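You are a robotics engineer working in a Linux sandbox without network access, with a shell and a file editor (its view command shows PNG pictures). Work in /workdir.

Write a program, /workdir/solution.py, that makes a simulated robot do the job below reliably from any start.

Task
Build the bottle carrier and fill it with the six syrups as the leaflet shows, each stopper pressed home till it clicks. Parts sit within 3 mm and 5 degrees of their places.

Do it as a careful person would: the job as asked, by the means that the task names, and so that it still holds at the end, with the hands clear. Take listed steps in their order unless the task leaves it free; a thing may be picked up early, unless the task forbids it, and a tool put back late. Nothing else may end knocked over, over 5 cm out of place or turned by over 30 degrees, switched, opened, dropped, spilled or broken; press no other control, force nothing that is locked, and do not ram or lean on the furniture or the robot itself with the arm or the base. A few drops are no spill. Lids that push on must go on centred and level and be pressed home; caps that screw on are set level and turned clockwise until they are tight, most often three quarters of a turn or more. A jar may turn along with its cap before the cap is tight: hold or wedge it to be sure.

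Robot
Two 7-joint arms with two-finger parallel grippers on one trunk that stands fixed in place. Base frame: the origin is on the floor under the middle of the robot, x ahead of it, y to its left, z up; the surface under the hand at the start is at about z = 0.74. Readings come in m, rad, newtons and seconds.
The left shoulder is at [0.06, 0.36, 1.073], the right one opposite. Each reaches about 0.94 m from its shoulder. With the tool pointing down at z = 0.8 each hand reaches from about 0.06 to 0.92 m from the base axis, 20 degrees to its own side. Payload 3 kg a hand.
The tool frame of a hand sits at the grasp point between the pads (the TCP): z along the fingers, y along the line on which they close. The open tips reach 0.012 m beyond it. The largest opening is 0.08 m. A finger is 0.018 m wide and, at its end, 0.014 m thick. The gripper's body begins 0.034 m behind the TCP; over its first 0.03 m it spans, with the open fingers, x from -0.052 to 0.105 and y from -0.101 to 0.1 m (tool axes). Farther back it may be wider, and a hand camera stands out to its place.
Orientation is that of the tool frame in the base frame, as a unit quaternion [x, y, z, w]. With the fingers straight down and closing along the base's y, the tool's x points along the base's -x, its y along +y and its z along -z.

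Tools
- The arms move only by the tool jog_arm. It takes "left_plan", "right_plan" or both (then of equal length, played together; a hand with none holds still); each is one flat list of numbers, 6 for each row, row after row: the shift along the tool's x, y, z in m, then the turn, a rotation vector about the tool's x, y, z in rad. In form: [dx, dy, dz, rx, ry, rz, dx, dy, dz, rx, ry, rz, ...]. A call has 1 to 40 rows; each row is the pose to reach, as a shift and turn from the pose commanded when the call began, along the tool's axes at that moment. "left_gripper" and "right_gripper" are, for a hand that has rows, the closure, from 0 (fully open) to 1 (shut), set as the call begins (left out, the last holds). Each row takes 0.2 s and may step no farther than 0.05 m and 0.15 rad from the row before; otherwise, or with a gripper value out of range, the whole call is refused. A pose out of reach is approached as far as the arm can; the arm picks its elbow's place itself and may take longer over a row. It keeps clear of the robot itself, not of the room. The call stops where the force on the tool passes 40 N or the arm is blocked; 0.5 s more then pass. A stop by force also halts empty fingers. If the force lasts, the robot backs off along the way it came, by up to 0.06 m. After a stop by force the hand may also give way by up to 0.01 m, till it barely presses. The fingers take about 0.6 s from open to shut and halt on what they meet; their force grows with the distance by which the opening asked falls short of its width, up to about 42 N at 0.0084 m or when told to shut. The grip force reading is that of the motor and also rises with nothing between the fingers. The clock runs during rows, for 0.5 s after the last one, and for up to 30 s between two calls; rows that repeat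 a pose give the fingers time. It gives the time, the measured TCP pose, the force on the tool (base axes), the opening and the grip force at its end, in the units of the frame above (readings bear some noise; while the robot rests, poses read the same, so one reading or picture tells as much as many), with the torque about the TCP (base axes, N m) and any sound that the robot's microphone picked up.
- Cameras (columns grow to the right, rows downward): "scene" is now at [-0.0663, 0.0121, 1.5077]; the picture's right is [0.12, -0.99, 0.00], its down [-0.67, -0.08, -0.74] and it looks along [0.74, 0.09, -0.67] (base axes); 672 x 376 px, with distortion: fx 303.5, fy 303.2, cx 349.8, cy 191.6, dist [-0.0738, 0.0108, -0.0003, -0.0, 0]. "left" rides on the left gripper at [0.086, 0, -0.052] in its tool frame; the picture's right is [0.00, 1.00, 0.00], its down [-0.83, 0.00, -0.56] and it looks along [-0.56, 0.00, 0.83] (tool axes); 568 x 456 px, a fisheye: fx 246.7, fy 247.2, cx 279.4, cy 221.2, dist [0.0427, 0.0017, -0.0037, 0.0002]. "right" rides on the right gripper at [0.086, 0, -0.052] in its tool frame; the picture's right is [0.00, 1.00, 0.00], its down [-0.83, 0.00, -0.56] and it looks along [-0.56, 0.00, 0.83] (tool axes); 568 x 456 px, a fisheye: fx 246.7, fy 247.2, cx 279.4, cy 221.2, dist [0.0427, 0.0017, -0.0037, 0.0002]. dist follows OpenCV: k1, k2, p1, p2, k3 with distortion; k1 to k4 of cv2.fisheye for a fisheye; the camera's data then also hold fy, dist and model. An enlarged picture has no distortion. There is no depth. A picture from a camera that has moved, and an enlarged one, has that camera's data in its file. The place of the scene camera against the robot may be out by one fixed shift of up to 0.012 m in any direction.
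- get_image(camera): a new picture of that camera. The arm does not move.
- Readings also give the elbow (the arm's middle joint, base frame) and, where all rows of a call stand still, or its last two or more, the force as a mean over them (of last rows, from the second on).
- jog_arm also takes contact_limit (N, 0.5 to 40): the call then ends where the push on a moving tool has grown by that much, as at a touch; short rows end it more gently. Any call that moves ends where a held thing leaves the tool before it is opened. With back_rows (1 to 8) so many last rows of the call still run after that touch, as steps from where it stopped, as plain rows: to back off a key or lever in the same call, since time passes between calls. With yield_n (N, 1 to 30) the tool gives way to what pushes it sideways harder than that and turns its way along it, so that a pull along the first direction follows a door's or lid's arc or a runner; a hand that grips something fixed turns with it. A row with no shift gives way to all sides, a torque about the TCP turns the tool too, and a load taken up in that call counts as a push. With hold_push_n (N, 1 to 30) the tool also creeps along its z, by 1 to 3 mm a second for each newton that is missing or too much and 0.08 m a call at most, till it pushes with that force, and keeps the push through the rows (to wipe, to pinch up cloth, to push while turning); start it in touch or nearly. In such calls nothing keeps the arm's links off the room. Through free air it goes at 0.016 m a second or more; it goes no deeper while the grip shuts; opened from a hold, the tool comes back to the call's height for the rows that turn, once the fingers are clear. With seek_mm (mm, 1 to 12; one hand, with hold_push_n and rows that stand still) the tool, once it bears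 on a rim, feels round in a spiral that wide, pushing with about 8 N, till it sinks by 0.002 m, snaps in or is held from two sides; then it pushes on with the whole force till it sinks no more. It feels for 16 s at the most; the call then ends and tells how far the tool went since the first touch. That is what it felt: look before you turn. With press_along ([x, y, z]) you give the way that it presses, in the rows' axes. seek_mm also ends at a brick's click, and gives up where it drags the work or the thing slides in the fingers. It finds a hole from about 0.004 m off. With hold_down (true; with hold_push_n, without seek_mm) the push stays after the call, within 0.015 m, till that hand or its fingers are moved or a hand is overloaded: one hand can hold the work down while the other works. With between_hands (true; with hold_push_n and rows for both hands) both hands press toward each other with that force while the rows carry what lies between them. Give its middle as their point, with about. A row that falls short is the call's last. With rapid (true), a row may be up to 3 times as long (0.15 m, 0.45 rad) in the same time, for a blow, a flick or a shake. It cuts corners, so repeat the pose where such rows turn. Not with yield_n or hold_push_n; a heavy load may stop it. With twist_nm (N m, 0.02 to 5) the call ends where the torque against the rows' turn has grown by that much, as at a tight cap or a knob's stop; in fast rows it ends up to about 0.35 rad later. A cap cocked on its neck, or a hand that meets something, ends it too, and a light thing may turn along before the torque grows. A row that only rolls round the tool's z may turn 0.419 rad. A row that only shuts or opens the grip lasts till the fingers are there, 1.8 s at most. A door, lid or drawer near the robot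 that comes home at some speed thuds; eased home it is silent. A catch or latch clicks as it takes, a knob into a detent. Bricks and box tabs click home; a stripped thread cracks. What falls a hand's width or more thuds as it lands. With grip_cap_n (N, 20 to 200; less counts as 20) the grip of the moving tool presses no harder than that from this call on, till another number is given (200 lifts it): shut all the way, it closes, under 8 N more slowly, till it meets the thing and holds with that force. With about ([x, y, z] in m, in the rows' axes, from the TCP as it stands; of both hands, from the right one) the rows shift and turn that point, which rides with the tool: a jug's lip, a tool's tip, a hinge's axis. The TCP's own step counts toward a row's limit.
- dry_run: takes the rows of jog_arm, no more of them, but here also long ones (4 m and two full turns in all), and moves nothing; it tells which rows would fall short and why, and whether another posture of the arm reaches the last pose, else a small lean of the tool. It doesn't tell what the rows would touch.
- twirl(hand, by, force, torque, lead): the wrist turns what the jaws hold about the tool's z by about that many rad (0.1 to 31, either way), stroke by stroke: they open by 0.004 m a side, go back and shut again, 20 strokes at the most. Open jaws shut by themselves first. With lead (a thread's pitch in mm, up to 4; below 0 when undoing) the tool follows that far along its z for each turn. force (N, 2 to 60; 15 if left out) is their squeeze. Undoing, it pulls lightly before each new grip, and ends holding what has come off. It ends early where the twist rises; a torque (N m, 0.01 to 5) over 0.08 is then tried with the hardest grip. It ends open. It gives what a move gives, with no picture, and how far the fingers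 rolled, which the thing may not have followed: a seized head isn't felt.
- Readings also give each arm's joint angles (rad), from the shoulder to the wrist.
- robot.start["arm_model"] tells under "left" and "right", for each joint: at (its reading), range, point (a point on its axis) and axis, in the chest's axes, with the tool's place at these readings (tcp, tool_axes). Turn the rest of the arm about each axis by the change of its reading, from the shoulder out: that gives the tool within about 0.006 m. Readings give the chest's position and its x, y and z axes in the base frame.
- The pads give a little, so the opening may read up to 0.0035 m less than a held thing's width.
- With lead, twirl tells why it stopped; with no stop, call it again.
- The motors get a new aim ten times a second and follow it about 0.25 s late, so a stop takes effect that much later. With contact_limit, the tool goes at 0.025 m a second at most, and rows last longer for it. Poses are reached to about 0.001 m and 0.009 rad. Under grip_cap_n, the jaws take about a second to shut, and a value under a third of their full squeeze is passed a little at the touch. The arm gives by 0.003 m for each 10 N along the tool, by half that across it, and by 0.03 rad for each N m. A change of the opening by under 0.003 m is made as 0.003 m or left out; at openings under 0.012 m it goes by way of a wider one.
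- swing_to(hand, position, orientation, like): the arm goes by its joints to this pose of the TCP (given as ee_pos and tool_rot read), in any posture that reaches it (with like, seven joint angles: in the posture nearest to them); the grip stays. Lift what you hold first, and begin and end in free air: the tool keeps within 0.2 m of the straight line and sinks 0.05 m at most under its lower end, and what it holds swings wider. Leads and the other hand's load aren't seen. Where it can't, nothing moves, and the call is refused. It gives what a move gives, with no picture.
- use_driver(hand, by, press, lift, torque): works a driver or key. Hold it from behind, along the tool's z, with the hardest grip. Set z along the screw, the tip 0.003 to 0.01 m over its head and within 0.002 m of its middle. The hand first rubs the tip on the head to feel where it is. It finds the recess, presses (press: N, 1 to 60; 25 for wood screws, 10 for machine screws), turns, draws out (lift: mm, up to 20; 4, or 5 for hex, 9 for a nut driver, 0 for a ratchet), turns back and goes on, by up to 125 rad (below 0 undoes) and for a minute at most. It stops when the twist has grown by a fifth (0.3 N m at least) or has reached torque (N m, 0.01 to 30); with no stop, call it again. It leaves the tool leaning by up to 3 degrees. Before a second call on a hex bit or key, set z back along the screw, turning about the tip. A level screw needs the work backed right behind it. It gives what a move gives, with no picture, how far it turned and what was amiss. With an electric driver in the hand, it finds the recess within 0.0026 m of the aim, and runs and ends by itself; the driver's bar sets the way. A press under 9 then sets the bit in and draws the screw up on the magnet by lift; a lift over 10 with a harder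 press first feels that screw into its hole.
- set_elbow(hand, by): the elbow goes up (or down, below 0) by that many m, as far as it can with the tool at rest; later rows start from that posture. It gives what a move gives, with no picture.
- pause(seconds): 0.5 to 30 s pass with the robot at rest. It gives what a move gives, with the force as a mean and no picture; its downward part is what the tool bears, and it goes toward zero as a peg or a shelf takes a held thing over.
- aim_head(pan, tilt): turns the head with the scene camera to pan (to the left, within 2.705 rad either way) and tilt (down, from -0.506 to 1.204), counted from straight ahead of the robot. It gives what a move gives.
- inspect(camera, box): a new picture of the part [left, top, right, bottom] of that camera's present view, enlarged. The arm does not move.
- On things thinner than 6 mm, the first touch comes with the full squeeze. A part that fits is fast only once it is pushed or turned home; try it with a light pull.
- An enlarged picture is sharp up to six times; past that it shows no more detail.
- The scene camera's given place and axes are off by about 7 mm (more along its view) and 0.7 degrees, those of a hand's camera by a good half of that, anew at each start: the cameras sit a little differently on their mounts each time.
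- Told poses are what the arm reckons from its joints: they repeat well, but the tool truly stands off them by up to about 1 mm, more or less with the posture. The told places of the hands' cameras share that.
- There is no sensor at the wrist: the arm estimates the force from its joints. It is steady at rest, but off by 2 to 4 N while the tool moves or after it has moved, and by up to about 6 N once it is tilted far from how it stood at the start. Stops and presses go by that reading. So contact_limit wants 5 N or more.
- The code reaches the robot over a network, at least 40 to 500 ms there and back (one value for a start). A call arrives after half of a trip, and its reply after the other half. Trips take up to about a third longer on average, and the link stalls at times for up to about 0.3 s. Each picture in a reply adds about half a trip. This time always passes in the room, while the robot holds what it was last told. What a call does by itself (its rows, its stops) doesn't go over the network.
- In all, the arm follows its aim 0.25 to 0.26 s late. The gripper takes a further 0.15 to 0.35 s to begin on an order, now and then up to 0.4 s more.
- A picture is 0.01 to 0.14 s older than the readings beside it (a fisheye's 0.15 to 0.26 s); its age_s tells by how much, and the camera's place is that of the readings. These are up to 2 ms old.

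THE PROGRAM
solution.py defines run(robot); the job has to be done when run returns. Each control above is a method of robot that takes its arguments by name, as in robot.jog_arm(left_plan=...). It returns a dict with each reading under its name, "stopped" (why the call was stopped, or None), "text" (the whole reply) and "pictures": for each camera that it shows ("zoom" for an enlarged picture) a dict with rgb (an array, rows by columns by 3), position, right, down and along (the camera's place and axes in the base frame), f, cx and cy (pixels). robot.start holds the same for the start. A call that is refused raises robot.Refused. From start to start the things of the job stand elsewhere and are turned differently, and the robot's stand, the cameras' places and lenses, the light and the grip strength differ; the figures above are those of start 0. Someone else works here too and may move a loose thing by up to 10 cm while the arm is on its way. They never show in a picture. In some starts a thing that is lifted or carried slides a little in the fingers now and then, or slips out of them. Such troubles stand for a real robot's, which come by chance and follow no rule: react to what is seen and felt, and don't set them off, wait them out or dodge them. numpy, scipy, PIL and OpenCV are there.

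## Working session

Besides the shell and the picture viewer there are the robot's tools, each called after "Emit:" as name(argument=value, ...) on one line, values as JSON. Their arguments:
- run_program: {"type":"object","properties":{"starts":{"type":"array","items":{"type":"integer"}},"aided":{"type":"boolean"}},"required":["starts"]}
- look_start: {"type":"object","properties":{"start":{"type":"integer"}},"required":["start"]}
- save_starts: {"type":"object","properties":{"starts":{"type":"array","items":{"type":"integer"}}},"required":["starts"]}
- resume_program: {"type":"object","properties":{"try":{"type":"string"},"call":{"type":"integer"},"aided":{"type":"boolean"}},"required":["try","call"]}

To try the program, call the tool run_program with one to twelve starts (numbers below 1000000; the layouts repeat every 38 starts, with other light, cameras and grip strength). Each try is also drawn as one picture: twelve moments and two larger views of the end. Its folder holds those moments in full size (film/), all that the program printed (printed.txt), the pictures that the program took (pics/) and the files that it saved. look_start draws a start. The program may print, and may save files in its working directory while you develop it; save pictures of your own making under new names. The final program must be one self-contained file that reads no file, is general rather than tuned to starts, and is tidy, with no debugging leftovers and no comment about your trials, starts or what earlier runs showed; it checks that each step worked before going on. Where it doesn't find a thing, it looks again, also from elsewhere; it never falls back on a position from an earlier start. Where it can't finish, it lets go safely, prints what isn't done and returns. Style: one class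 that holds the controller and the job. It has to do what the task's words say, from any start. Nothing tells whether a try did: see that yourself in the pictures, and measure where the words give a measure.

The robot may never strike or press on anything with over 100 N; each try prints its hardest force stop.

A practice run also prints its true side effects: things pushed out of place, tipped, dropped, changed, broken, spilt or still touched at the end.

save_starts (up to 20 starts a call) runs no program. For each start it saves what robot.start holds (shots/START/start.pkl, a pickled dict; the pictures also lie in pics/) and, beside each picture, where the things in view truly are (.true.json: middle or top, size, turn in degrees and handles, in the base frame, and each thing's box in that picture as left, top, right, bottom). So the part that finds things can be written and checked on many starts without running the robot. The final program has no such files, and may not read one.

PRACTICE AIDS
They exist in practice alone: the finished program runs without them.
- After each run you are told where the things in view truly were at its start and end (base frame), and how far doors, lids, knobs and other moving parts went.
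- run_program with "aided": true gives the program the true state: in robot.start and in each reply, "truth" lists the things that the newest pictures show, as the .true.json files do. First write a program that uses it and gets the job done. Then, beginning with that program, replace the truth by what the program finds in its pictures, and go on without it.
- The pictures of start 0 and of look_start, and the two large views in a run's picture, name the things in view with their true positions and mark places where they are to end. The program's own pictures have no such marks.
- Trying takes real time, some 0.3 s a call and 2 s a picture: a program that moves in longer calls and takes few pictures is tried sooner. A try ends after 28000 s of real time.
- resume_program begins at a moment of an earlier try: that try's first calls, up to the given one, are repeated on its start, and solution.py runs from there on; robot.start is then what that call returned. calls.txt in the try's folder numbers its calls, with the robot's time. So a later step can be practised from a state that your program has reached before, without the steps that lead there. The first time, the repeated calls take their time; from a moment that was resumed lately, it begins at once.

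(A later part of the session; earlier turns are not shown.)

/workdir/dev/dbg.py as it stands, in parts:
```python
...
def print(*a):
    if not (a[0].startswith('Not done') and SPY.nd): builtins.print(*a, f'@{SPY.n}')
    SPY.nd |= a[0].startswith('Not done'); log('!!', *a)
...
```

Emit:
run_program(starts=[25,26,27,28,30,31,32,33,34,35], aided=false)

```text
start 25: the program ran to its end; ended at 1469 s after 677 calls; force stops 0; side effects: none; picture: runs/035_start25/film.png
truly, at the start (base frame, m): carrier crate middle [0.74, 0.154, 0.77], turned 16.0 degrees; handle post middle [0.764, -0.17, 0.762], turned 0.0 degrees; locking peg middle [0.604, -0.155, 0.761], turned -90.0 degrees; short divider middle [0.656, -0.027, 0.78], turned 0.0 degrees; handle post middle [0.827, -0.259, 0.762], turned -10.0 degrees; locking peg middle [0.604, -0.24, 0.761], turned -90.0 degrees; short divider middle [0.812, -0.027, 0.78], turned 0.0 degrees; long divider middle [0.764, -0.067, 0.78], turned 0.0 degrees; handle rod middle [0.764, -0.108, 0.764], turned 0.0 degrees; raspberry syrup bottle middle [0.62, 0.555, 0.826], turned -90.0 degrees; raspberry syrup bottle middle [0.8, 0.555, 0.826], turned -90.0 degrees; quince syrup bottle middle [0.71, 0.555, 0.826], turned -90.0 degrees; quince syrup bottle middle [0.71, 0.46, 0.826], turned -90.0 degrees; mint syrup bottle middle [0.81, 0.463, 0.826], turned -2.0 degrees; mint syrup bottle middle [0.62, 0.46, 0.826], turned -90.0 degrees; cork stopper middle [0.615, 0.385, 0.758], turned -90.0 degrees
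truly, at the end (base frame, m): carrier crate middle [0.641, 0.137, 0.77], turned -90.0 degrees; handle post middle [0.641, 0.034, 0.868], turned -90.0 degrees; locking peg middle [0.641, 0.259, 0.778], turned 90.0 degrees; short divider middle [0.641, 0.169, 0.784], turned 0.0 degrees; handle post middle [0.64, 0.241, 0.868], turned 90.0 degrees; locking peg middle [0.641, 0.014, 0.778], turned -90.0 degrees; short divider middle [0.641, 0.105, 0.784], turned 0.0 degrees; long divider middle [0.641, 0.137, 0.784], turned 90.0 degrees; handle rod middle [0.641, 0.136, 0.965], turned 90.0 degrees; raspberry syrup bottle middle [0.672, 0.203, 0.83], turned -135.0 degrees; raspberry syrup bottle middle [0.608, 0.201, 0.83], turned -180.0 degrees; quince syrup bottle middle [0.672, 0.136, 0.83], turned -157.0 degrees; quince syrup bottle middle [0.611, 0.136, 0.83], turned -135.0 degrees; mint syrup bottle middle [0.609, 0.073, 0.83], turned -25.0 degrees; mint syrup bottle middle [0.673, 0.074, 0.83], turned -113.0 degrees; cork stopper middle [0.672, 0.136, 0.913], turned -68.0 degrees

start 26: the program ran to its end; ended at 1170 s after 636 calls; force stops 0; side effects: none; picture: runs/035_start26/film.png
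truly, at the start (base frame, m): carrier crate middle [0.741, 0.173, 0.77], turned 6.0 degrees; handle post middle [0.791, -0.164, 0.762], turned 179.0 degrees; locking peg middle [0.595, -0.148, 0.761], turned -93.0 degrees; short divider middle [0.654, -0.023, 0.78], turned -3.0 degrees; handle post middle [0.75, -0.251, 0.762], turned -3.0 degrees; locking peg middle [0.591, -0.232, 0.761], turned -93.0 degrees; short divider middle [0.81, -0.031, 0.78], turned -3.0 degrees; long divider middle [0.76, -0.068, 0.78], turned -3.0 degrees; handle rod middle [0.758, -0.109, 0.764], turned -3.0 degrees; raspberry syrup bottle middle [0.622, 0.566, 0.826], turned -89.0 degrees; raspberry syrup bottle middle [0.802, 0.57, 0.826], turned -89.0 degrees; quince syrup bottle middle [0.712, 0.568, 0.826], turned -89.0 degrees; quince syrup bottle middle [0.714, 0.473, 0.826], turned -89.0 degrees; mint syrup bottle middle [0.804, 0.475, 0.826], turned -89.0 degrees; mint syrup bottle middle [0.624, 0.471, 0.826], turned -89.0 degrees; cork stopper middle [0.621, 0.396, 0.758], turned -89.0 degrees
truly, at the end (base frame, m): carrier crate middle [0.641, 0.141, 0.77], turned -90.0 degrees; handle post middle [0.641, 0.037, 0.868], turned -90.0 degrees; locking peg middle [0.642, 0.018, 0.778], turned -90.0 degrees; short divider middle [0.641, 0.172, 0.784], turned 0.0 degrees; handle post middle [0.641, 0.244, 0.868], turned 90.0 degrees; locking peg middle [0.641, 0.263, 0.778], turned 90.0 degrees; short divider middle [0.641, 0.109, 0.784], turned 0.0 degrees; long divider middle [0.641, 0.141, 0.784], turned 90.0 degrees; handle rod middle [0.641, 0.139, 0.965], turned 90.0 degrees; raspberry syrup bottle middle [0.673, 0.205, 0.83], turned -157.0 degrees; raspberry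 syrup bottle middle [0.609, 0.204, 0.83], turned 160.0 degrees; quince syrup bottle middle [0.673, 0.14, 0.83], turned -157.0 degrees; quince syrup bottle middle [0.611, 0.14, 0.83], turned -134.0 degrees; mint syrup bottle middle [0.609, 0.076, 0.83], turned -111.0 degrees; mint syrup bottle middle [0.673, 0.076, 0.83], turned -89.0 degrees; cork stopper middle [0.673, 0.14, 0.913], turned -90.0 degrees

start 27: the program ran to its end; ended at 1409 s after 672 calls; force stops 0; side effects: none; picture: runs/035_start27/film.png
truly, at the start (base frame, m): carrier crate middle [0.738, 0.014, 0.77], turned -128.0 degrees; handle post middle [0.769, -0.333, 0.762], turned 2.0 degrees; locking peg middle [0.608, -0.323, 0.761], turned -88.0 degrees; short divider middle [0.656, -0.194, 0.78], turned 2.0 degrees; handle post middle [0.79, -0.413, 0.762], turned -3.0 degrees; locking peg middle [0.611, -0.408, 0.761], turned -88.0 degrees; short divider middle [0.812, -0.189, 0.78], turned 2.0 degrees; long divider middle [0.765, -0.23, 0.78], turned 2.0 degrees; handle rod middle [0.767, -0.271, 0.764], turned 2.0 degrees; raspberry syrup bottle middle [0.625, 0.426, 0.826], turned -91.0 degrees; raspberry syrup bottle middle [0.805, 0.422, 0.826], turned -91.0 degrees; quince syrup bottle middle [0.715, 0.424, 0.826], turned -91.0 degrees; quince syrup bottle middle [0.714, 0.329, 0.826], turned -91.0 degrees; mint syrup bottle middle [0.804, 0.327, 0.826], turned -91.0 degrees; mint syrup bottle middle [0.624, 0.331, 0.826], turned -91.0 degrees; cork stopper middle [0.617, 0.256, 0.758], turned -91.0 degrees
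truly, at the end (base frame, m): carrier crate middle [0.641, 0.032, 0.77], turned -90.0 degrees; handle post middle [0.641, -0.071, 0.868], turned -90.0 degrees; locking peg middle [0.641, -0.09, 0.778], turned -89.0 degrees; short divider middle [0.64, 0.064, 0.784], turned 0.0 degrees; handle post middle [0.64, 0.135, 0.868], turned -89.0 degrees; locking peg middle [0.64, 0.155, 0.778], turned 91.0 degrees; short divider middle [0.641, 0.0, 0.784], turned 0.0 degrees; long divider middle [0.641, 0.032, 0.784], turned 90.0 degrees; handle rod middle [0.641, 0.032, 0.965], turned 90.0 degrees; raspberry syrup bottle middle [0.673, 0.097, 0.83], turned -92.0 degrees; raspberry syrup bottle middle [0.608, 0.096, 0.83], turned -114.0 degrees; quince syrup bottle middle [0.673, 0.032, 0.83], turned -113.0 degrees; quince syrup bottle middle [0.609, 0.032, 0.83], turned -160.0 degrees; mint syrup bottle middle [0.609, -0.033, 0.83], turned -138.0 degrees; mint syrup bottle middle [0.673, -0.031, 0.83], turned -138.0 degrees; cork stopper middle [0.609, -0.033, 0.913], turned -139.0 degrees

start 28: the program ran to its end; ended at 1363 s after 678 calls; force stops 0; side effects: none; picture: runs/035_start28/film.png
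truly, at the start (base frame, m): carrier crate middle [0.816, 0.17, 0.77], turned 35.0 degrees; handle post middle [0.798, -0.151, 0.762], turned 1.0 degrees; locking peg middle [0.638, -0.138, 0.761], turned -89.0 degrees; short divider middle [0.688, -0.01, 0.78], turned 1.0 degrees; handle post middle [0.795, -0.294, 0.757], turned -23.0 degrees; locking peg middle [0.639, -0.223, 0.761], turned -89.0 degrees; short divider middle [0.844, -0.007, 0.78], turned 1.0 degrees; long divider middle [0.796, -0.048, 0.78], turned 1.0 degrees; handle rod middle [0.797, -0.089, 0.764], turned 1.0 degrees; raspberry syrup bottle middle [0.67, 0.555, 0.826], turned -90.0 degrees; raspberry syrup bottle middle [0.85, 0.555, 0.826], turned -90.0 degrees; quince syrup bottle middle [0.76, 0.555, 0.826], turned -90.0 degrees; quince syrup bottle middle [0.76, 0.46, 0.826], turned -90.0 degrees; mint syrup bottle middle [0.85, 0.46, 0.826], turned -90.0 degrees; mint syrup bottle middle [0.67, 0.46, 0.826], turned -90.0 degrees; cork stopper middle [0.665, 0.385, 0.758], turned -90.0 degrees
truly, at the end (base frame, m): carrier crate middle [0.661, 0.167, 0.77], turned 90.0 degrees; handle post middle [0.66, 0.271, 0.868], turned 45.0 degrees; locking peg middle [0.66, 0.29, 0.778], turned 91.0 degrees; short divider middle [0.661, 0.199, 0.784], turned 0.0 degrees; handle post middle [0.661, 0.064, 0.868], turned 90.0 degrees; locking peg middle [0.661, 0.045, 0.778], turned -89.0 degrees; short divider middle [0.661, 0.135, 0.784], turned 0.0 degrees; long divider middle [0.661, 0.167, 0.784], turned 90.0 degrees; handle rod middle [0.661, 0.167, 0.965], turned 90.0 degrees; raspberry syrup bottle middle [0.692, 0.23, 0.83], turned -112.0 degrees; raspberry syrup bottle middle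 [0.63, 0.232, 0.83], turned -112.0 degrees; quince syrup bottle middle [0.693, 0.168, 0.83], turned -112.0 degrees; quince syrup bottle middle [0.629, 0.167, 0.83], turned -112.0 degrees; mint syrup bottle middle [0.629, 0.102, 0.83], turned -23.0 degrees; mint syrup bottle middle [0.693, 0.104, 0.83], turned -135.0 degrees; cork stopper middle [0.693, 0.168, 0.913], turned -91.0 degrees

start 30: the program ran to its end; ended at 1135 s after 634 calls; force stops 0; side effects: none; picture: runs/035_start30/film.png
truly, at the start (base frame, m): carrier crate middle [0.777, 0.053, 0.77], turned 170.0 degrees; handle post middle [0.814, -0.332, 0.762], turned 2.0 degrees; locking peg middle [0.654, -0.322, 0.761], turned -88.0 degrees; short divider middle [0.701, -0.192, 0.78], turned 2.0 degrees; handle post middle [0.862, -0.498, 0.756], turned -139.0 degrees; locking peg middle [0.657, -0.407, 0.761], turned -88.0 degrees; short divider middle [0.857, -0.187, 0.78], turned 2.0 degrees; long divider middle [0.811, -0.229, 0.78], turned 2.0 degrees; handle rod middle [0.812, -0.269, 0.764], turned 2.0 degrees; raspberry syrup bottle middle [0.656, 0.414, 0.826], turned -86.0 degrees; raspberry syrup bottle middle [0.836, 0.426, 0.826], turned -86.0 degrees; quince syrup bottle middle [0.746, 0.42, 0.826], turned -86.0 degrees; quince syrup bottle middle [0.752, 0.325, 0.826], turned -86.0 degrees; mint syrup bottle middle [0.841, 0.348, 0.826], turned 57.0 degrees; mint syrup bottle middle [0.662, 0.32, 0.826], turned -86.0 degrees; cork stopper middle [0.662, 0.244, 0.758], turned -86.0 degrees
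truly, at the end (base frame, m): carrier crate middle [0.664, 0.032, 0.77], turned -90.0 degrees; handle post middle [0.664, 0.135, 0.868], turned 90.0 degrees; locking peg middle [0.664, -0.091, 0.778], turned -90.0 degrees; short divider middle [0.664, 0.064, 0.784], turned 0.0 degrees; handle post middle [0.664, -0.072, 0.868], turned -90.0 degrees; locking peg middle [0.664, 0.155, 0.778], turned 90.0 degrees; short divider middle [0.664, 0.001, 0.784], turned 0.0 degrees; long divider middle [0.664, 0.032, 0.784], turned 90.0 degrees; handle rod middle [0.664, 0.031, 0.965], turned 90.0 degrees; raspberry syrup bottle middle [0.695, 0.096, 0.83], turned -154.0 degrees; raspberry syrup bottle middle [0.632, 0.096, 0.83], turned -176.0 degrees; quince syrup bottle middle [0.696, 0.031, 0.83], turned -154.0 degrees; quince syrup bottle middle [0.632, 0.032, 0.83], turned -153.0 degrees; mint syrup bottle middle [0.632, -0.033, 0.83], turned 125.0 degrees; mint syrup bottle middle [0.695, -0.033, 0.83], turned -132.0 degrees; cork stopper middle [0.696, 0.031, 0.913], turned -86.0 degrees

start 31: the program ran to its end; ended at 1107 s after 633 calls; force stops 0; side effects: none; picture: runs/035_start31/film.png
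truly, at the start (base frame, m): carrier crate middle [0.798, 0.048, 0.77], turned 104.0 degrees; handle post middle [0.801, -0.282, 0.762], turned 1.0 degrees; locking peg middle [0.641, -0.27, 0.761], turned -89.0 degrees; short divider middle [0.691, -0.141, 0.78], turned 1.0 degrees; handle post middle [0.851, -0.365, 0.762], turned -172.0 degrees; locking peg middle [0.643, -0.355, 0.761], turned -89.0 degrees; short divider middle [0.847, -0.138, 0.78], turned 1.0 degrees; long divider middle [0.799, -0.179, 0.78], turned 1.0 degrees; handle rod middle [0.8, -0.22, 0.764], turned 1.0 degrees; raspberry syrup bottle middle [0.664, 0.449, 0.826], turned -87.0 degrees; raspberry syrup bottle middle [0.844, 0.457, 0.826], turned -87.0 degrees; quince syrup bottle middle [0.754, 0.453, 0.826], turned -87.0 degrees; quince syrup bottle middle [0.758, 0.358, 0.826], turned -87.0 degrees; mint syrup bottle middle [0.848, 0.362, 0.826], turned -87.0 degrees; mint syrup bottle middle [0.668, 0.354, 0.826], turned -87.0 degrees; cork stopper middle [0.667, 0.279, 0.758], turned -87.0 degrees
truly, at the end (base frame, m): carrier crate middle [0.659, 0.073, 0.77], turned 90.0 degrees; handle post middle [0.658, 0.176, 0.868], turned -88.0 degrees; locking peg middle [0.658, 0.195, 0.778], turned 90.0 degrees; short divider middle [0.659, 0.105, 0.784], turned 0.0 degrees; handle post middle [0.66, -0.031, 0.868], turned 90.0 degrees; locking peg middle [0.66, -0.05, 0.778], turned -89.0 degrees; short divider middle [0.659, 0.041, 0.784], turned 0.0 degrees; long divider middle [0.659, 0.073, 0.784], turned 90.0 degrees; handle rod middle [0.658, 0.073, 0.965], turned 90.0 degrees; raspberry syrup bottle middle [0.691, 0.137, 0.83], turned -156.0 degrees; raspberry syrup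 bottle middle [0.626, 0.136, 0.83], turned -155.0 degrees; quince syrup bottle middle [0.628, 0.073, 0.83], turned -155.0 degrees; quince syrup bottle middle [0.691, 0.073, 0.83], turned -133.0 degrees; mint syrup bottle middle [0.627, 0.008, 0.83], turned -42.0 degrees; mint syrup bottle middle [0.691, 0.01, 0.83], turned -133.0 degrees; cork stopper middle [0.691, 0.01, 0.913], turned -88.0 degrees

start 32: the program ran to its end; ended at 1176 s after 681 calls; force stops 0; side effects: none; picture: runs/035_start32/film.png
truly, at the start (base frame, m): carrier crate middle [0.799, 0.098, 0.77], turned 178.0 degrees; handle post middle [0.82, -0.23, 0.762], turned 0.0 degrees; locking peg middle [0.66, -0.215, 0.761], turned -90.0 degrees; short divider middle [0.712, -0.087, 0.78], turned 0.0 degrees; handle post middle [0.754, -0.401, 0.746], turned 2.0 degrees; locking peg middle [0.66, -0.3, 0.761], turned -90.0 degrees; short divider middle [0.868, -0.087, 0.78], turned 0.0 degrees; long divider middle [0.82, -0.127, 0.78], turned 0.0 degrees; handle rod middle [0.82, -0.168, 0.764], turned 0.0 degrees; raspberry syrup bottle middle [0.67, 0.505, 0.826], turned -90.0 degrees; raspberry syrup bottle middle [0.85, 0.505, 0.826], turned -90.0 degrees; quince syrup bottle middle [0.76, 0.505, 0.826], turned -90.0 degrees; quince syrup bottle middle [0.76, 0.41, 0.826], turned -90.0 degrees; mint syrup bottle middle [0.85, 0.41, 0.826], turned -90.0 degrees; mint syrup bottle middle [0.67, 0.41, 0.826], turned -90.0 degrees; cork stopper middle [0.665, 0.335, 0.758], turned -90.0 degrees
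truly, at the end (base frame, m): carrier crate middle [0.667, 0.075, 0.77], turned -90.0 degrees; handle post middle [0.666, -0.029, 0.868], turned -90.0 degrees; locking peg middle [0.666, -0.048, 0.778], turned -90.0 degrees; short divider middle [0.667, 0.107, 0.784], turned 0.0 degrees; handle post middle [0.668, 0.178, 0.868], turned 89.0 degrees; locking peg middle [0.668, 0.198, 0.778], turned 89.0 degrees; short divider middle [0.667, 0.043, 0.784], turned 0.0 degrees; long divider middle [0.667, 0.075, 0.784], turned 90.0 degrees; handle rod middle [0.667, 0.074, 0.965], turned 89.0 degrees; raspberry syrup bottle middle [0.7, 0.14, 0.83], turned -158.0 degrees; raspberry syrup bottle middle [0.635, 0.139, 0.83], turned -180.0 degrees; quince syrup bottle middle [0.699, 0.075, 0.83], turned -158.0 degrees; quince syrup bottle middle [0.635, 0.075, 0.83], turned -158.0 degrees; mint syrup bottle middle [0.634, 0.011, 0.83], turned -22.0 degrees; mint syrup bottle middle [0.699, 0.012, 0.83], turned 180.0 degrees; cork stopper middle [0.699, 0.075, 0.913], turned -91.0 degrees

start 33: the program ran to its end; ended at 1126 s after 641 calls; force stops 0; side effects: none; picture: runs/035_start33/film.png
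truly, at the start (base frame, m): carrier crate middle [0.741, 0.09, 0.77], turned -33.0 degrees; handle post middle [0.806, -0.233, 0.762], turned 3.0 degrees; locking peg middle [0.646, -0.226, 0.761], turned -87.0 degrees; short divider middle [0.692, -0.096, 0.78], turned 3.0 degrees; handle post middle [0.814, -0.404, 0.746], turned -165.0 degrees; locking peg middle [0.65, -0.311, 0.761], turned -87.0 degrees; short divider middle [0.847, -0.088, 0.78], turned 3.0 degrees; long divider middle [0.801, -0.131, 0.78], turned 3.0 degrees; handle rod middle [0.803, -0.171, 0.764], turned 3.0 degrees; raspberry syrup bottle middle [0.67, 0.505, 0.826], turned -90.0 degrees; raspberry syrup bottle middle [0.85, 0.505, 0.826], turned -90.0 degrees; quince syrup bottle middle [0.76, 0.505, 0.826], turned -90.0 degrees; quince syrup bottle middle [0.76, 0.41, 0.826], turned -90.0 degrees; mint syrup bottle middle [0.85, 0.41, 0.826], turned -90.0 degrees; mint syrup bottle middle [0.67, 0.41, 0.826], turned -90.0 degrees; cork stopper middle [0.665, 0.335, 0.758], turned -90.0 degrees
truly, at the end (base frame, m): carrier crate middle [0.664, 0.079, 0.77], turned -90.0 degrees; handle post middle [0.664, 0.182, 0.868], turned 90.0 degrees; locking peg middle [0.664, 0.201, 0.778], turned 90.0 degrees; short divider middle [0.664, 0.111, 0.784], turned 0.0 degrees; handle post middle [0.664, -0.025, 0.868], turned -90.0 degrees; locking peg middle [0.664, -0.044, 0.778], turned -90.0 degrees; short divider middle [0.664, 0.046, 0.784], turned 0.0 degrees; long divider middle [0.664, 0.079, 0.784], turned 90.0 degrees; handle rod middle [0.664, 0.078, 0.965], turned 90.0 degrees; raspberry syrup bottle middle [0.695, 0.142, 0.83], turned -158.0 degrees; raspberry syrup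 bottle middle [0.632, 0.142, 0.83], turned -112.0 degrees; quince syrup bottle middle [0.632, 0.079, 0.83], turned -179.0 degrees; quince syrup bottle middle [0.696, 0.078, 0.83], turned -135.0 degrees; mint syrup bottle middle [0.632, 0.014, 0.83], turned -23.0 degrees; mint syrup bottle middle [0.695, 0.015, 0.83], turned -113.0 degrees; cork stopper middle [0.696, 0.078, 0.913], turned -68.0 degrees

start 34: the program ran to its end; ended at 1013 s after 634 calls; force stops 0; side effects: none; picture: runs/035_start34/film.png
truly, at the start (base frame, m): carrier crate middle [0.743, 0.108, 0.77], turned -93.0 degrees; handle post middle [0.771, -0.212, 0.762], turned 3.0 degrees; locking peg middle [0.61, -0.206, 0.761], turned -87.0 degrees; short divider middle [0.655, -0.075, 0.78], turned 3.0 degrees; handle post middle [0.741, -0.373, 0.757], turned 132.0 degrees; locking peg middle [0.615, -0.291, 0.761], turned -87.0 degrees; short divider middle [0.811, -0.067, 0.78], turned 3.0 degrees; long divider middle [0.765, -0.109, 0.78], turned 3.0 degrees; handle rod middle [0.767, -0.15, 0.764], turned 3.0 degrees; raspberry syrup bottle middle [0.62, 0.505, 0.826], turned -90.0 degrees; raspberry syrup bottle middle [0.8, 0.505, 0.826], turned -90.0 degrees; quince syrup bottle middle [0.71, 0.505, 0.826], turned -90.0 degrees; quince syrup bottle middle [0.71, 0.41, 0.826], turned -90.0 degrees; mint syrup bottle middle [0.8, 0.41, 0.826], turned -90.0 degrees; mint syrup bottle middle [0.62, 0.41, 0.826], turned -90.0 degrees; cork stopper middle [0.615, 0.335, 0.758], turned -90.0 degrees
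truly, at the end (base frame, m): carrier crate middle [0.64, 0.083, 0.77], turned -90.0 degrees; handle post middle [0.641, 0.186, 0.868], turned 90.0 degrees; locking peg middle [0.64, -0.04, 0.778], turned -90.0 degrees; short divider middle [0.641, 0.115, 0.784], turned 0.0 degrees; handle post middle [0.64, -0.021, 0.868], turned -90.0 degrees; locking peg middle [0.641, 0.205, 0.778], turned 90.0 degrees; short divider middle [0.641, 0.051, 0.784], turned 0.0 degrees; long divider middle [0.641, 0.083, 0.784], turned 90.0 degrees; handle rod middle [0.641, 0.083, 0.965], turned 90.0 degrees; raspberry syrup bottle middle [0.673, 0.147, 0.83], turned -135.0 degrees; raspberry syrup bottle middle [0.609, 0.147, 0.83], turned -180.0 degrees; quince syrup bottle middle [0.61, 0.083, 0.83], turned -136.0 degrees; quince syrup bottle middle [0.673, 0.082, 0.83], turned -113.0 degrees; mint syrup bottle middle [0.608, 0.019, 0.83], turned -114.0 degrees; mint syrup bottle middle [0.672, 0.019, 0.83], turned -113.0 degrees; cork stopper middle [0.673, 0.082, 0.913], turned -135.0 degrees

start 35: the program ran to its end; ended at 1201 s after 656 calls; force stops 0; side effects: none; picture: runs/035_start35/film.png
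truly, at the start (base frame, m): carrier crate middle [0.783, 0.138, 0.77], turned 158.0 degrees; handle post middle [0.825, -0.222, 0.762], turned -177.0 degrees; locking peg middle [0.66, -0.165, 0.761], turned -90.0 degrees; short divider middle [0.712, -0.037, 0.78], turned 0.0 degrees; handle post middle [0.808, -0.344, 0.746], turned -174.0 degrees; locking peg middle [0.66, -0.25, 0.761], turned -90.0 degrees; short divider middle [0.868, -0.037, 0.78], turned 0.0 degrees; long divider middle [0.82, -0.077, 0.78], turned 0.0 degrees; handle rod middle [0.82, -0.118, 0.764], turned 0.0 degrees; raspberry syrup bottle middle [0.66, 0.572, 0.826], turned -88.0 degrees; raspberry syrup bottle middle [0.84, 0.579, 0.826], turned -88.0 degrees; quince syrup bottle middle [0.75, 0.576, 0.826], turned -88.0 degrees; quince syrup bottle middle [0.754, 0.481, 0.826], turned -88.0 degrees; mint syrup bottle middle [0.844, 0.484, 0.826], turned -88.0 degrees; mint syrup bottle middle [0.664, 0.477, 0.826], turned -88.0 degrees; cork stopper middle [0.662, 0.402, 0.758], turned -88.0 degrees
truly, at the end (base frame, m): carrier crate middle [0.667, 0.134, 0.77], turned 91.0 degrees; handle post middle [0.669, 0.03, 0.868], turned 81.0 degrees; locking peg middle [0.665, 0.256, 0.778], turned 91.0 degrees; short divider middle [0.667, 0.165, 0.784], turned 1.0 degrees; handle post middle [0.665, 0.237, 0.868], turned -87.0 degrees; locking peg middle [0.67, 0.011, 0.778], turned -89.0 degrees; short divider middle [0.668, 0.101, 0.784], turned 1.0 degrees; long divider middle [0.668, 0.133, 0.784], turned 91.0 degrees; handle rod middle [0.667, 0.133, 0.965], turned 91.0 degrees; raspberry syrup bottle middle [0.699, 0.198, 0.83], turned -155.0 degrees; raspberry syrup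 bottle middle [0.634, 0.197, 0.83], turned -109.0 degrees; quince syrup bottle middle [0.7, 0.134, 0.83], turned -178.0 degrees; quince syrup bottle middle [0.636, 0.133, 0.83], turned -155.0 degrees; mint syrup bottle middle [0.637, 0.069, 0.83], turned -43.0 degrees; mint syrup bottle middle [0.7, 0.071, 0.83], turned -110.0 degrees; cork stopper middle [0.7, 0.071, 0.913], turned -155.0 degrees
```

```bash
cd /workdir && md5sum solution.py runs/035_start*/solution.py | cut -c1-8,33- | tr '\n' ' '; echo; ls runs/035_start28 runs/035_start28/film; sed -n '300,303p' runs/035_start28/calls.txt | cut -c1-250; for s in 25 26 27 28 30 31 32 33 34 35; do echo -n "$s: snaps $(grep -c 'snap\|click' runs/035_start$s/calls.txt) printed $(wc -c < runs/035_start$s/printed.txt); "; done; python3 -c "
from PIL import Image; import glob
for f in sorted(glob.glob('/workdir/runs/035_start28/film/*'))[-3:]+['/workdir/runs/035_start28/film.png']: print(f, Image.open(f).size)"
```

```text
f3aca3b5  solution.py f3aca3b5  runs/035_start25/solution.py f3aca3b5  runs/035_start26/solution.py f3aca3b5  runs/035_start27/solution.py f3aca3b5  runs/035_start28/solution.py f3aca3b5  runs/035_start30/solution.py f3aca3b5  runs/035_start31/solution.py f3aca3b5  runs/035_start32/solution.py f3aca3b5  runs/035_start33/solution.py f3aca3b5  runs/035_start34/solution.py f3aca3b5  runs/035_start35/solution.py 
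runs/035_start28:
calls.txt
film
film.png
pics
printed.txt
solution.py

runs/035_start28/film:
00_0s.png
01_37s.png
02_100s.png
03_138s.png
04_224s.png
05_312s.png
06_485s.png
07_678s.png
08_843s.png
09_992s.png
10_1220s.png
11_1363s.png
300 601.9 s jog_arm
301 602.3 s inspect
302 602.9 s inspect
303 608.6 s jog_arm
25: snaps 0 printed 0; 26: snaps 0 printed 0; 27: snaps 0 printed 0; 28: snaps 0 printed 0; 30: snaps 0 printed 0; 31: snaps 0 printed 0; 32: snaps 0 printed 0; 33: snaps 0 printed 0; 34: snaps 0 printed 0; 35: snaps 0 printed 0; /workdir/runs/035_start28/film/09_992s.png (640, 400)
/workdir/runs/035_start28/film/10_1220s.png (640, 400)
/workdir/runs/035_start28/film/11_1363s.png (640, 400)
/workdir/runs/035_start28/film.png (1280, 1000)
```

View /workdir/runs/035_start28/film.png

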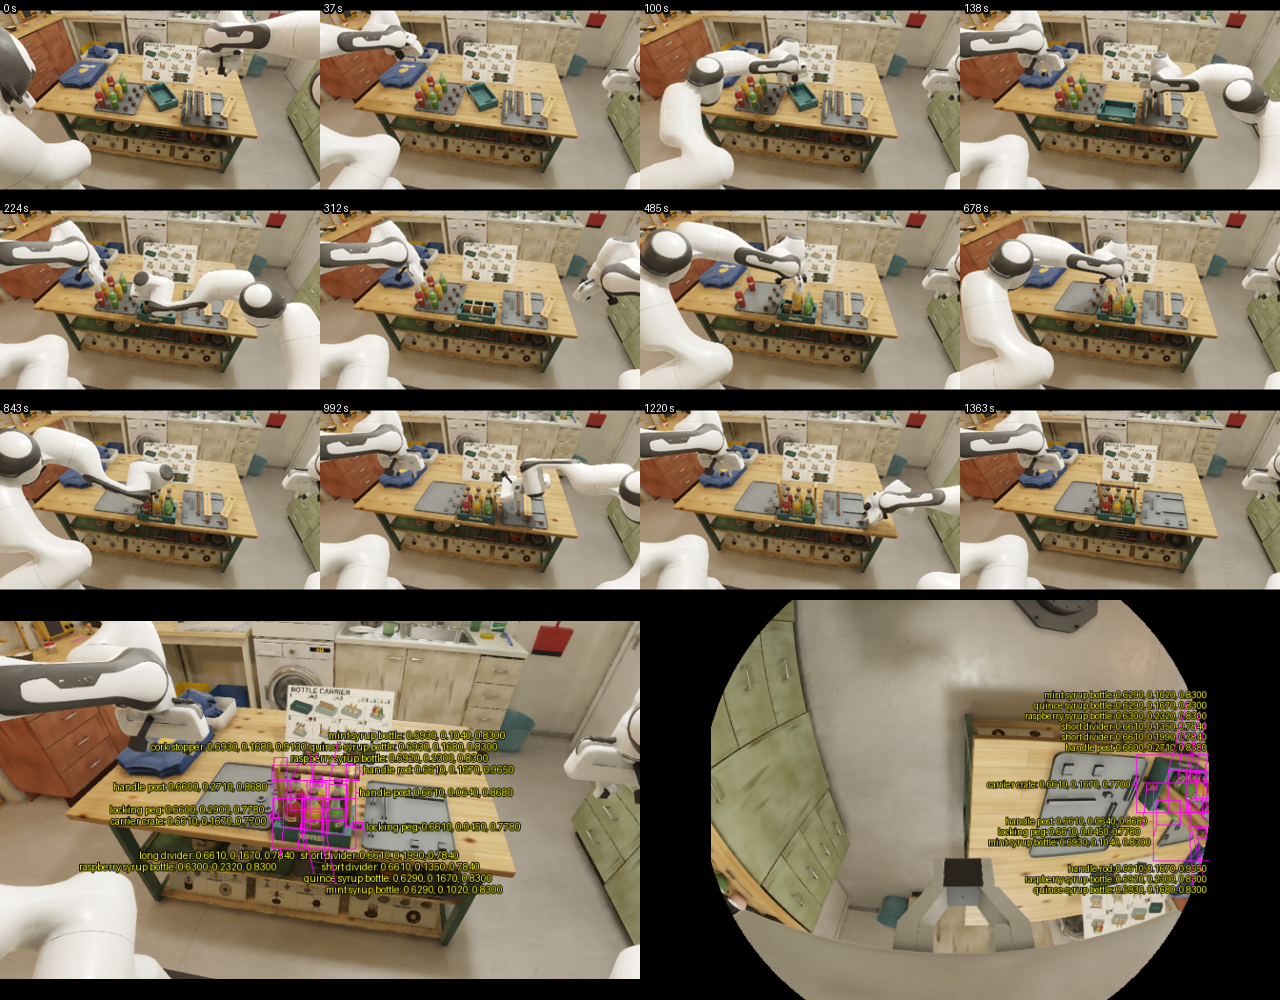

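```bash
cd /workdir && python3 - <<'E'
from PIL import Image, ImageDraw
import glob
S=[25,26,27,28,30,31,32,33,34,35]
W,H=400,420
M=Image.new('RGB',(W*5,H*2))
for i,s in enumerate(S):
    fs=sorted(glob.glob(f'runs/035_start{s}/pics/*_zoom.png'),key=lambda f:int(f.split('/')[-1].split('_')[0]))
    im=Image.open(fs[-1]).convert('RGB'); im.thumbnail((W,H)); ImageDraw.Draw(im).text((4,4),f'{s} {fs[-1].split("/")[-1]}',fill=(255,255,0))
    M.paste(im,(i%5*W,i//5*H))
M.save('/tmp/ends.png'); print(M.size)
E
```

```text
(2000, 840)
```

View /tmp/ends.png

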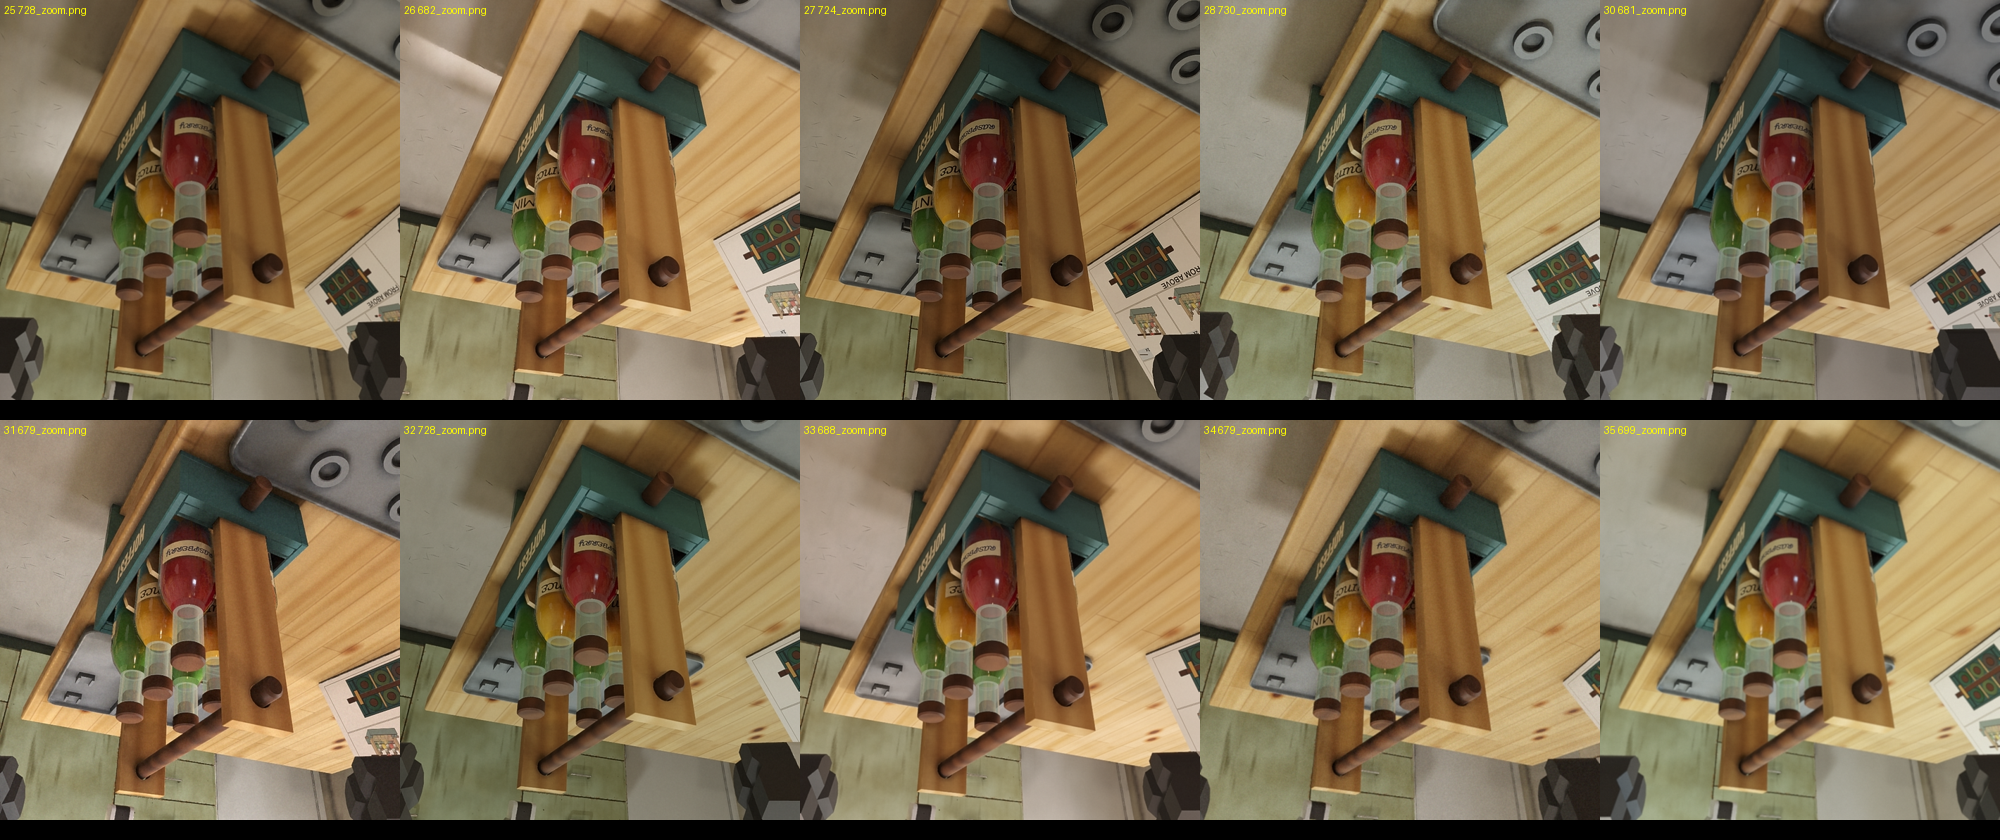

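```bash
cd /workdir && python3 - <<'E'
from PIL import Image, ImageDraw
import glob, json, numpy as np
S=[25,26,27,28,30,31,32,33,34,35]
W,H=360,340
M=Image.new('RGB',(W*5,H*2)); L=Image.new('RGB',(W*5,260*2))
for i,s in enumerate(S):
    fs=sorted(glob.glob(f'runs/035_start{s}/pics/*_zoom.png'),key=lambda f:int(f.split('/')[-1].split('_')[0]))
    J=[json.load(open(f[:-3]+'json')) for f in fs]
    cy=J[-1]['position'][1]-0.32
    k=[k for k in range(len(fs)-14,len(fs)) if J[k]['position'][1]<cy][-1]
    im=Image.open(fs[k]).convert('RGB'); im.thumbnail((W,H)); ImageDraw.Draw(im).text((4,4),f'{s}',fill=(255,255,0))
    M.paste(im,(i%5*W,i//5*H))
    im=Image.open(f'runs/035_start{s}/pics/000_scene.png').convert('RGB').crop((280,45,440,160)).resize((W,260),Image.LANCZOS)
    L.paste(im,(i%5*W,i//5*260))
A=Image.new('RGB',(W*5,H*2+520)); A.paste(M,(0,0)); A.paste(L,(0,H*2)); A.save('/tmp/ends2.png')
E
```

```text
(no output)
```

View /tmp/ends2.png

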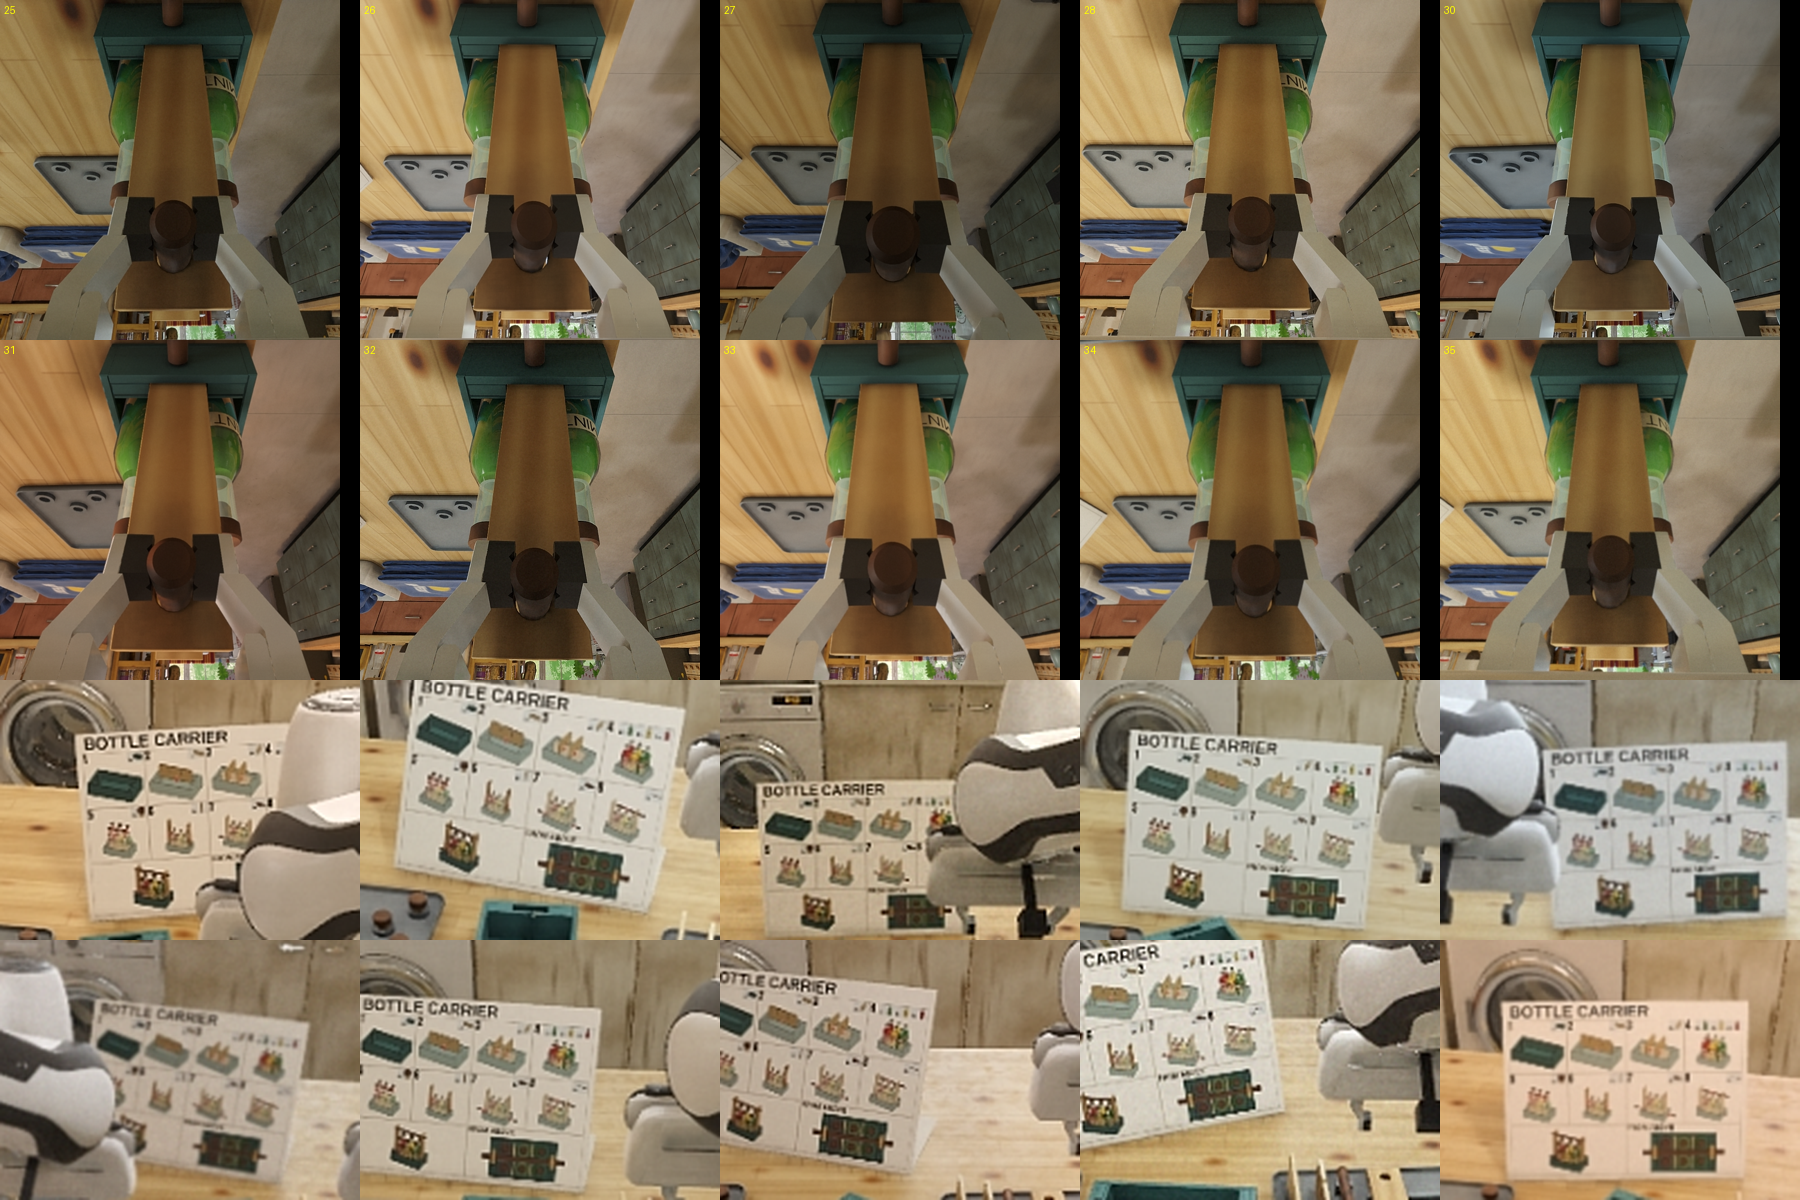

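```bash
cd /workdir && python3 - <<'E'
from PIL import Image, ImageDraw
import glob, json, numpy as np
S=[25,26,27,28,30,31,32,33,34,35]
W,H=360,340
M=Image.new('RGB',(W*5,H*2))
for i,s in enumerate(S):
    fs=sorted(glob.glob(f'runs/035_start{s}/pics/*_zoom.png'),key=lambda f:int(f.split('/')[-1].split('_')[0]))
    J=[json.load(open(f[:-3]+'json')) for f in fs]
    cx,cy=J[-1]['position'][0]+0.17,J[-1]['position'][1]-0.32
    ks=[k for k,j in enumerate(J) if k>len(J)*.6 and abs(j['position'][0]-cx)<.03 and .12<j['position'][1]-cy<.28 and .86<j['position'][2]<1.02 and j['along'][1]<-.3]
    k=min(ks[-2:],key=lambda k:J[k]['f'])
    im=Image.open(fs[k]).convert('RGB'); im.thumbnail((W,H)); ImageDraw.Draw(im).text((4,4),f'{s} {fs[k].split("/")[-1]}',fill=(255,255,0))
    M.paste(im,(i%5*W,i//5*H))
M.save('/tmp/ends3.png')
E
```

```text
Traceback (most recent call last):
  File "<stdin>", line 11, in <module>
ValueError: min() iterable argument is empty
```

```bash
cd /workdir && python3 - <<'E'
from PIL import Image, ImageDraw
import glob, json, numpy as np
S=[25,26,27,28,30,31,32,33,34,35]
W,H=360,340
M=Image.new('RGB',(W*5,H*2))
for i,s in enumerate(S):
    fs=sorted(glob.glob(f'runs/035_start{s}/pics/*_zoom.png'),key=lambda f:int(f.split('/')[-1].split('_')[0]))
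    J=[json.load(open(f[:-3]+'json')) for f in fs]
    cx,cy=J[-1]['position'][0]+0.17,J[-1]['position'][1]-0.32
    ks=[k for k,j in enumerate(J) if k>len(J)*.6 and abs(j['position'][0]-cx)<.04 and .08<j['position'][1]-cy<.3 and j['position'][2]>.95]
    if i==0: print([(k,np.round(J[k]['position'],2).tolist(),round(J[k]['f'])) for k in ks])
    k=min(ks[-2:],key=lambda k:J[k]['f'])
    im=Image.open(fs[k]).convert('RGB'); im.thumbnail((W,H)); ImageDraw.Draw(im).text((4,4),f'{s} {fs[k].split("/")[-1]}',fill=(255,255,0))
    M.paste(im,(i%5*W,i//5*H))
M.save('/tmp/ends3.png')
E
```

```text
[(118, [0.64, 0.28, 1.01], 733), (154, [0.64, 0.26, 1.12], 1338), (155, [0.64, 0.26, 1.12], 646), (156, [0.64, 0.26, 1.11], 1293), (157, [0.64, 0.26, 1.11], 640), (158, [0.64, 0.29, 1.06], 740), (159, [0.64, 0.29, 1.06], 691)]
```

View /tmp/ends3.png

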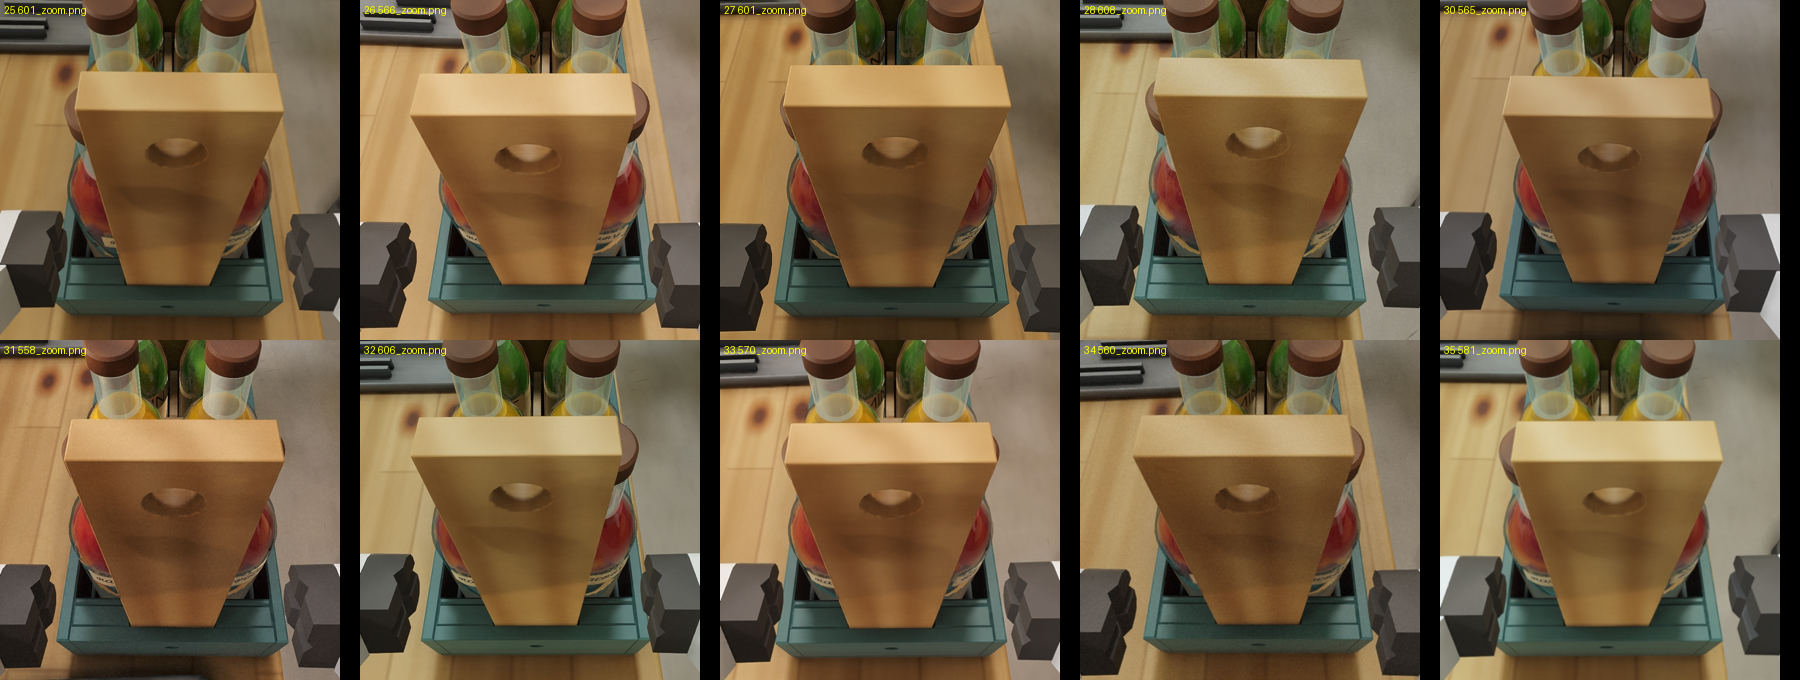

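```bash
cd /workdir && python3 - <<'E'
from PIL import Image, ImageDraw
import glob, json, numpy as np
S=[25,26,27,28,30,31,32,33,34,35]
W,H=360,340
M=Image.new('RGB',(W*5,H*2))
for i,s in enumerate(S):
    fs=sorted(glob.glob(f'runs/035_start{s}/pics/*_zoom.png'),key=lambda f:int(f.split('/')[-1].split('_')[0]))
    J=[json.load(open(f[:-3]+'json')) for f in fs]
    cx,cy=J[-1]['position'][0]+0.17,J[-1]['position'][1]-0.32
    ks=[k for k,j in enumerate(J) if k>len(J)*.6 and abs(j['position'][0]-cx)<.04 and .08<j['position'][1]-cy<.3 and j['position'][2]>1.09]
    k=min(ks[:2],key=lambda k:J[k]['f'])
    im=Image.open(fs[k]).convert('RGB'); im.thumbnail((W,H)); ImageDraw.Draw(im).text((4,4),f'{s} {fs[k].split("/")[-1]}',fill=(255,255,0))
    M.paste(im,(i%5*W,i//5*H))
M.save('/tmp/ends3.png')
E
md5sum solution.py
```

```text
f3aca3b55e2c5dbbac643f668544bb43  solution.py
```

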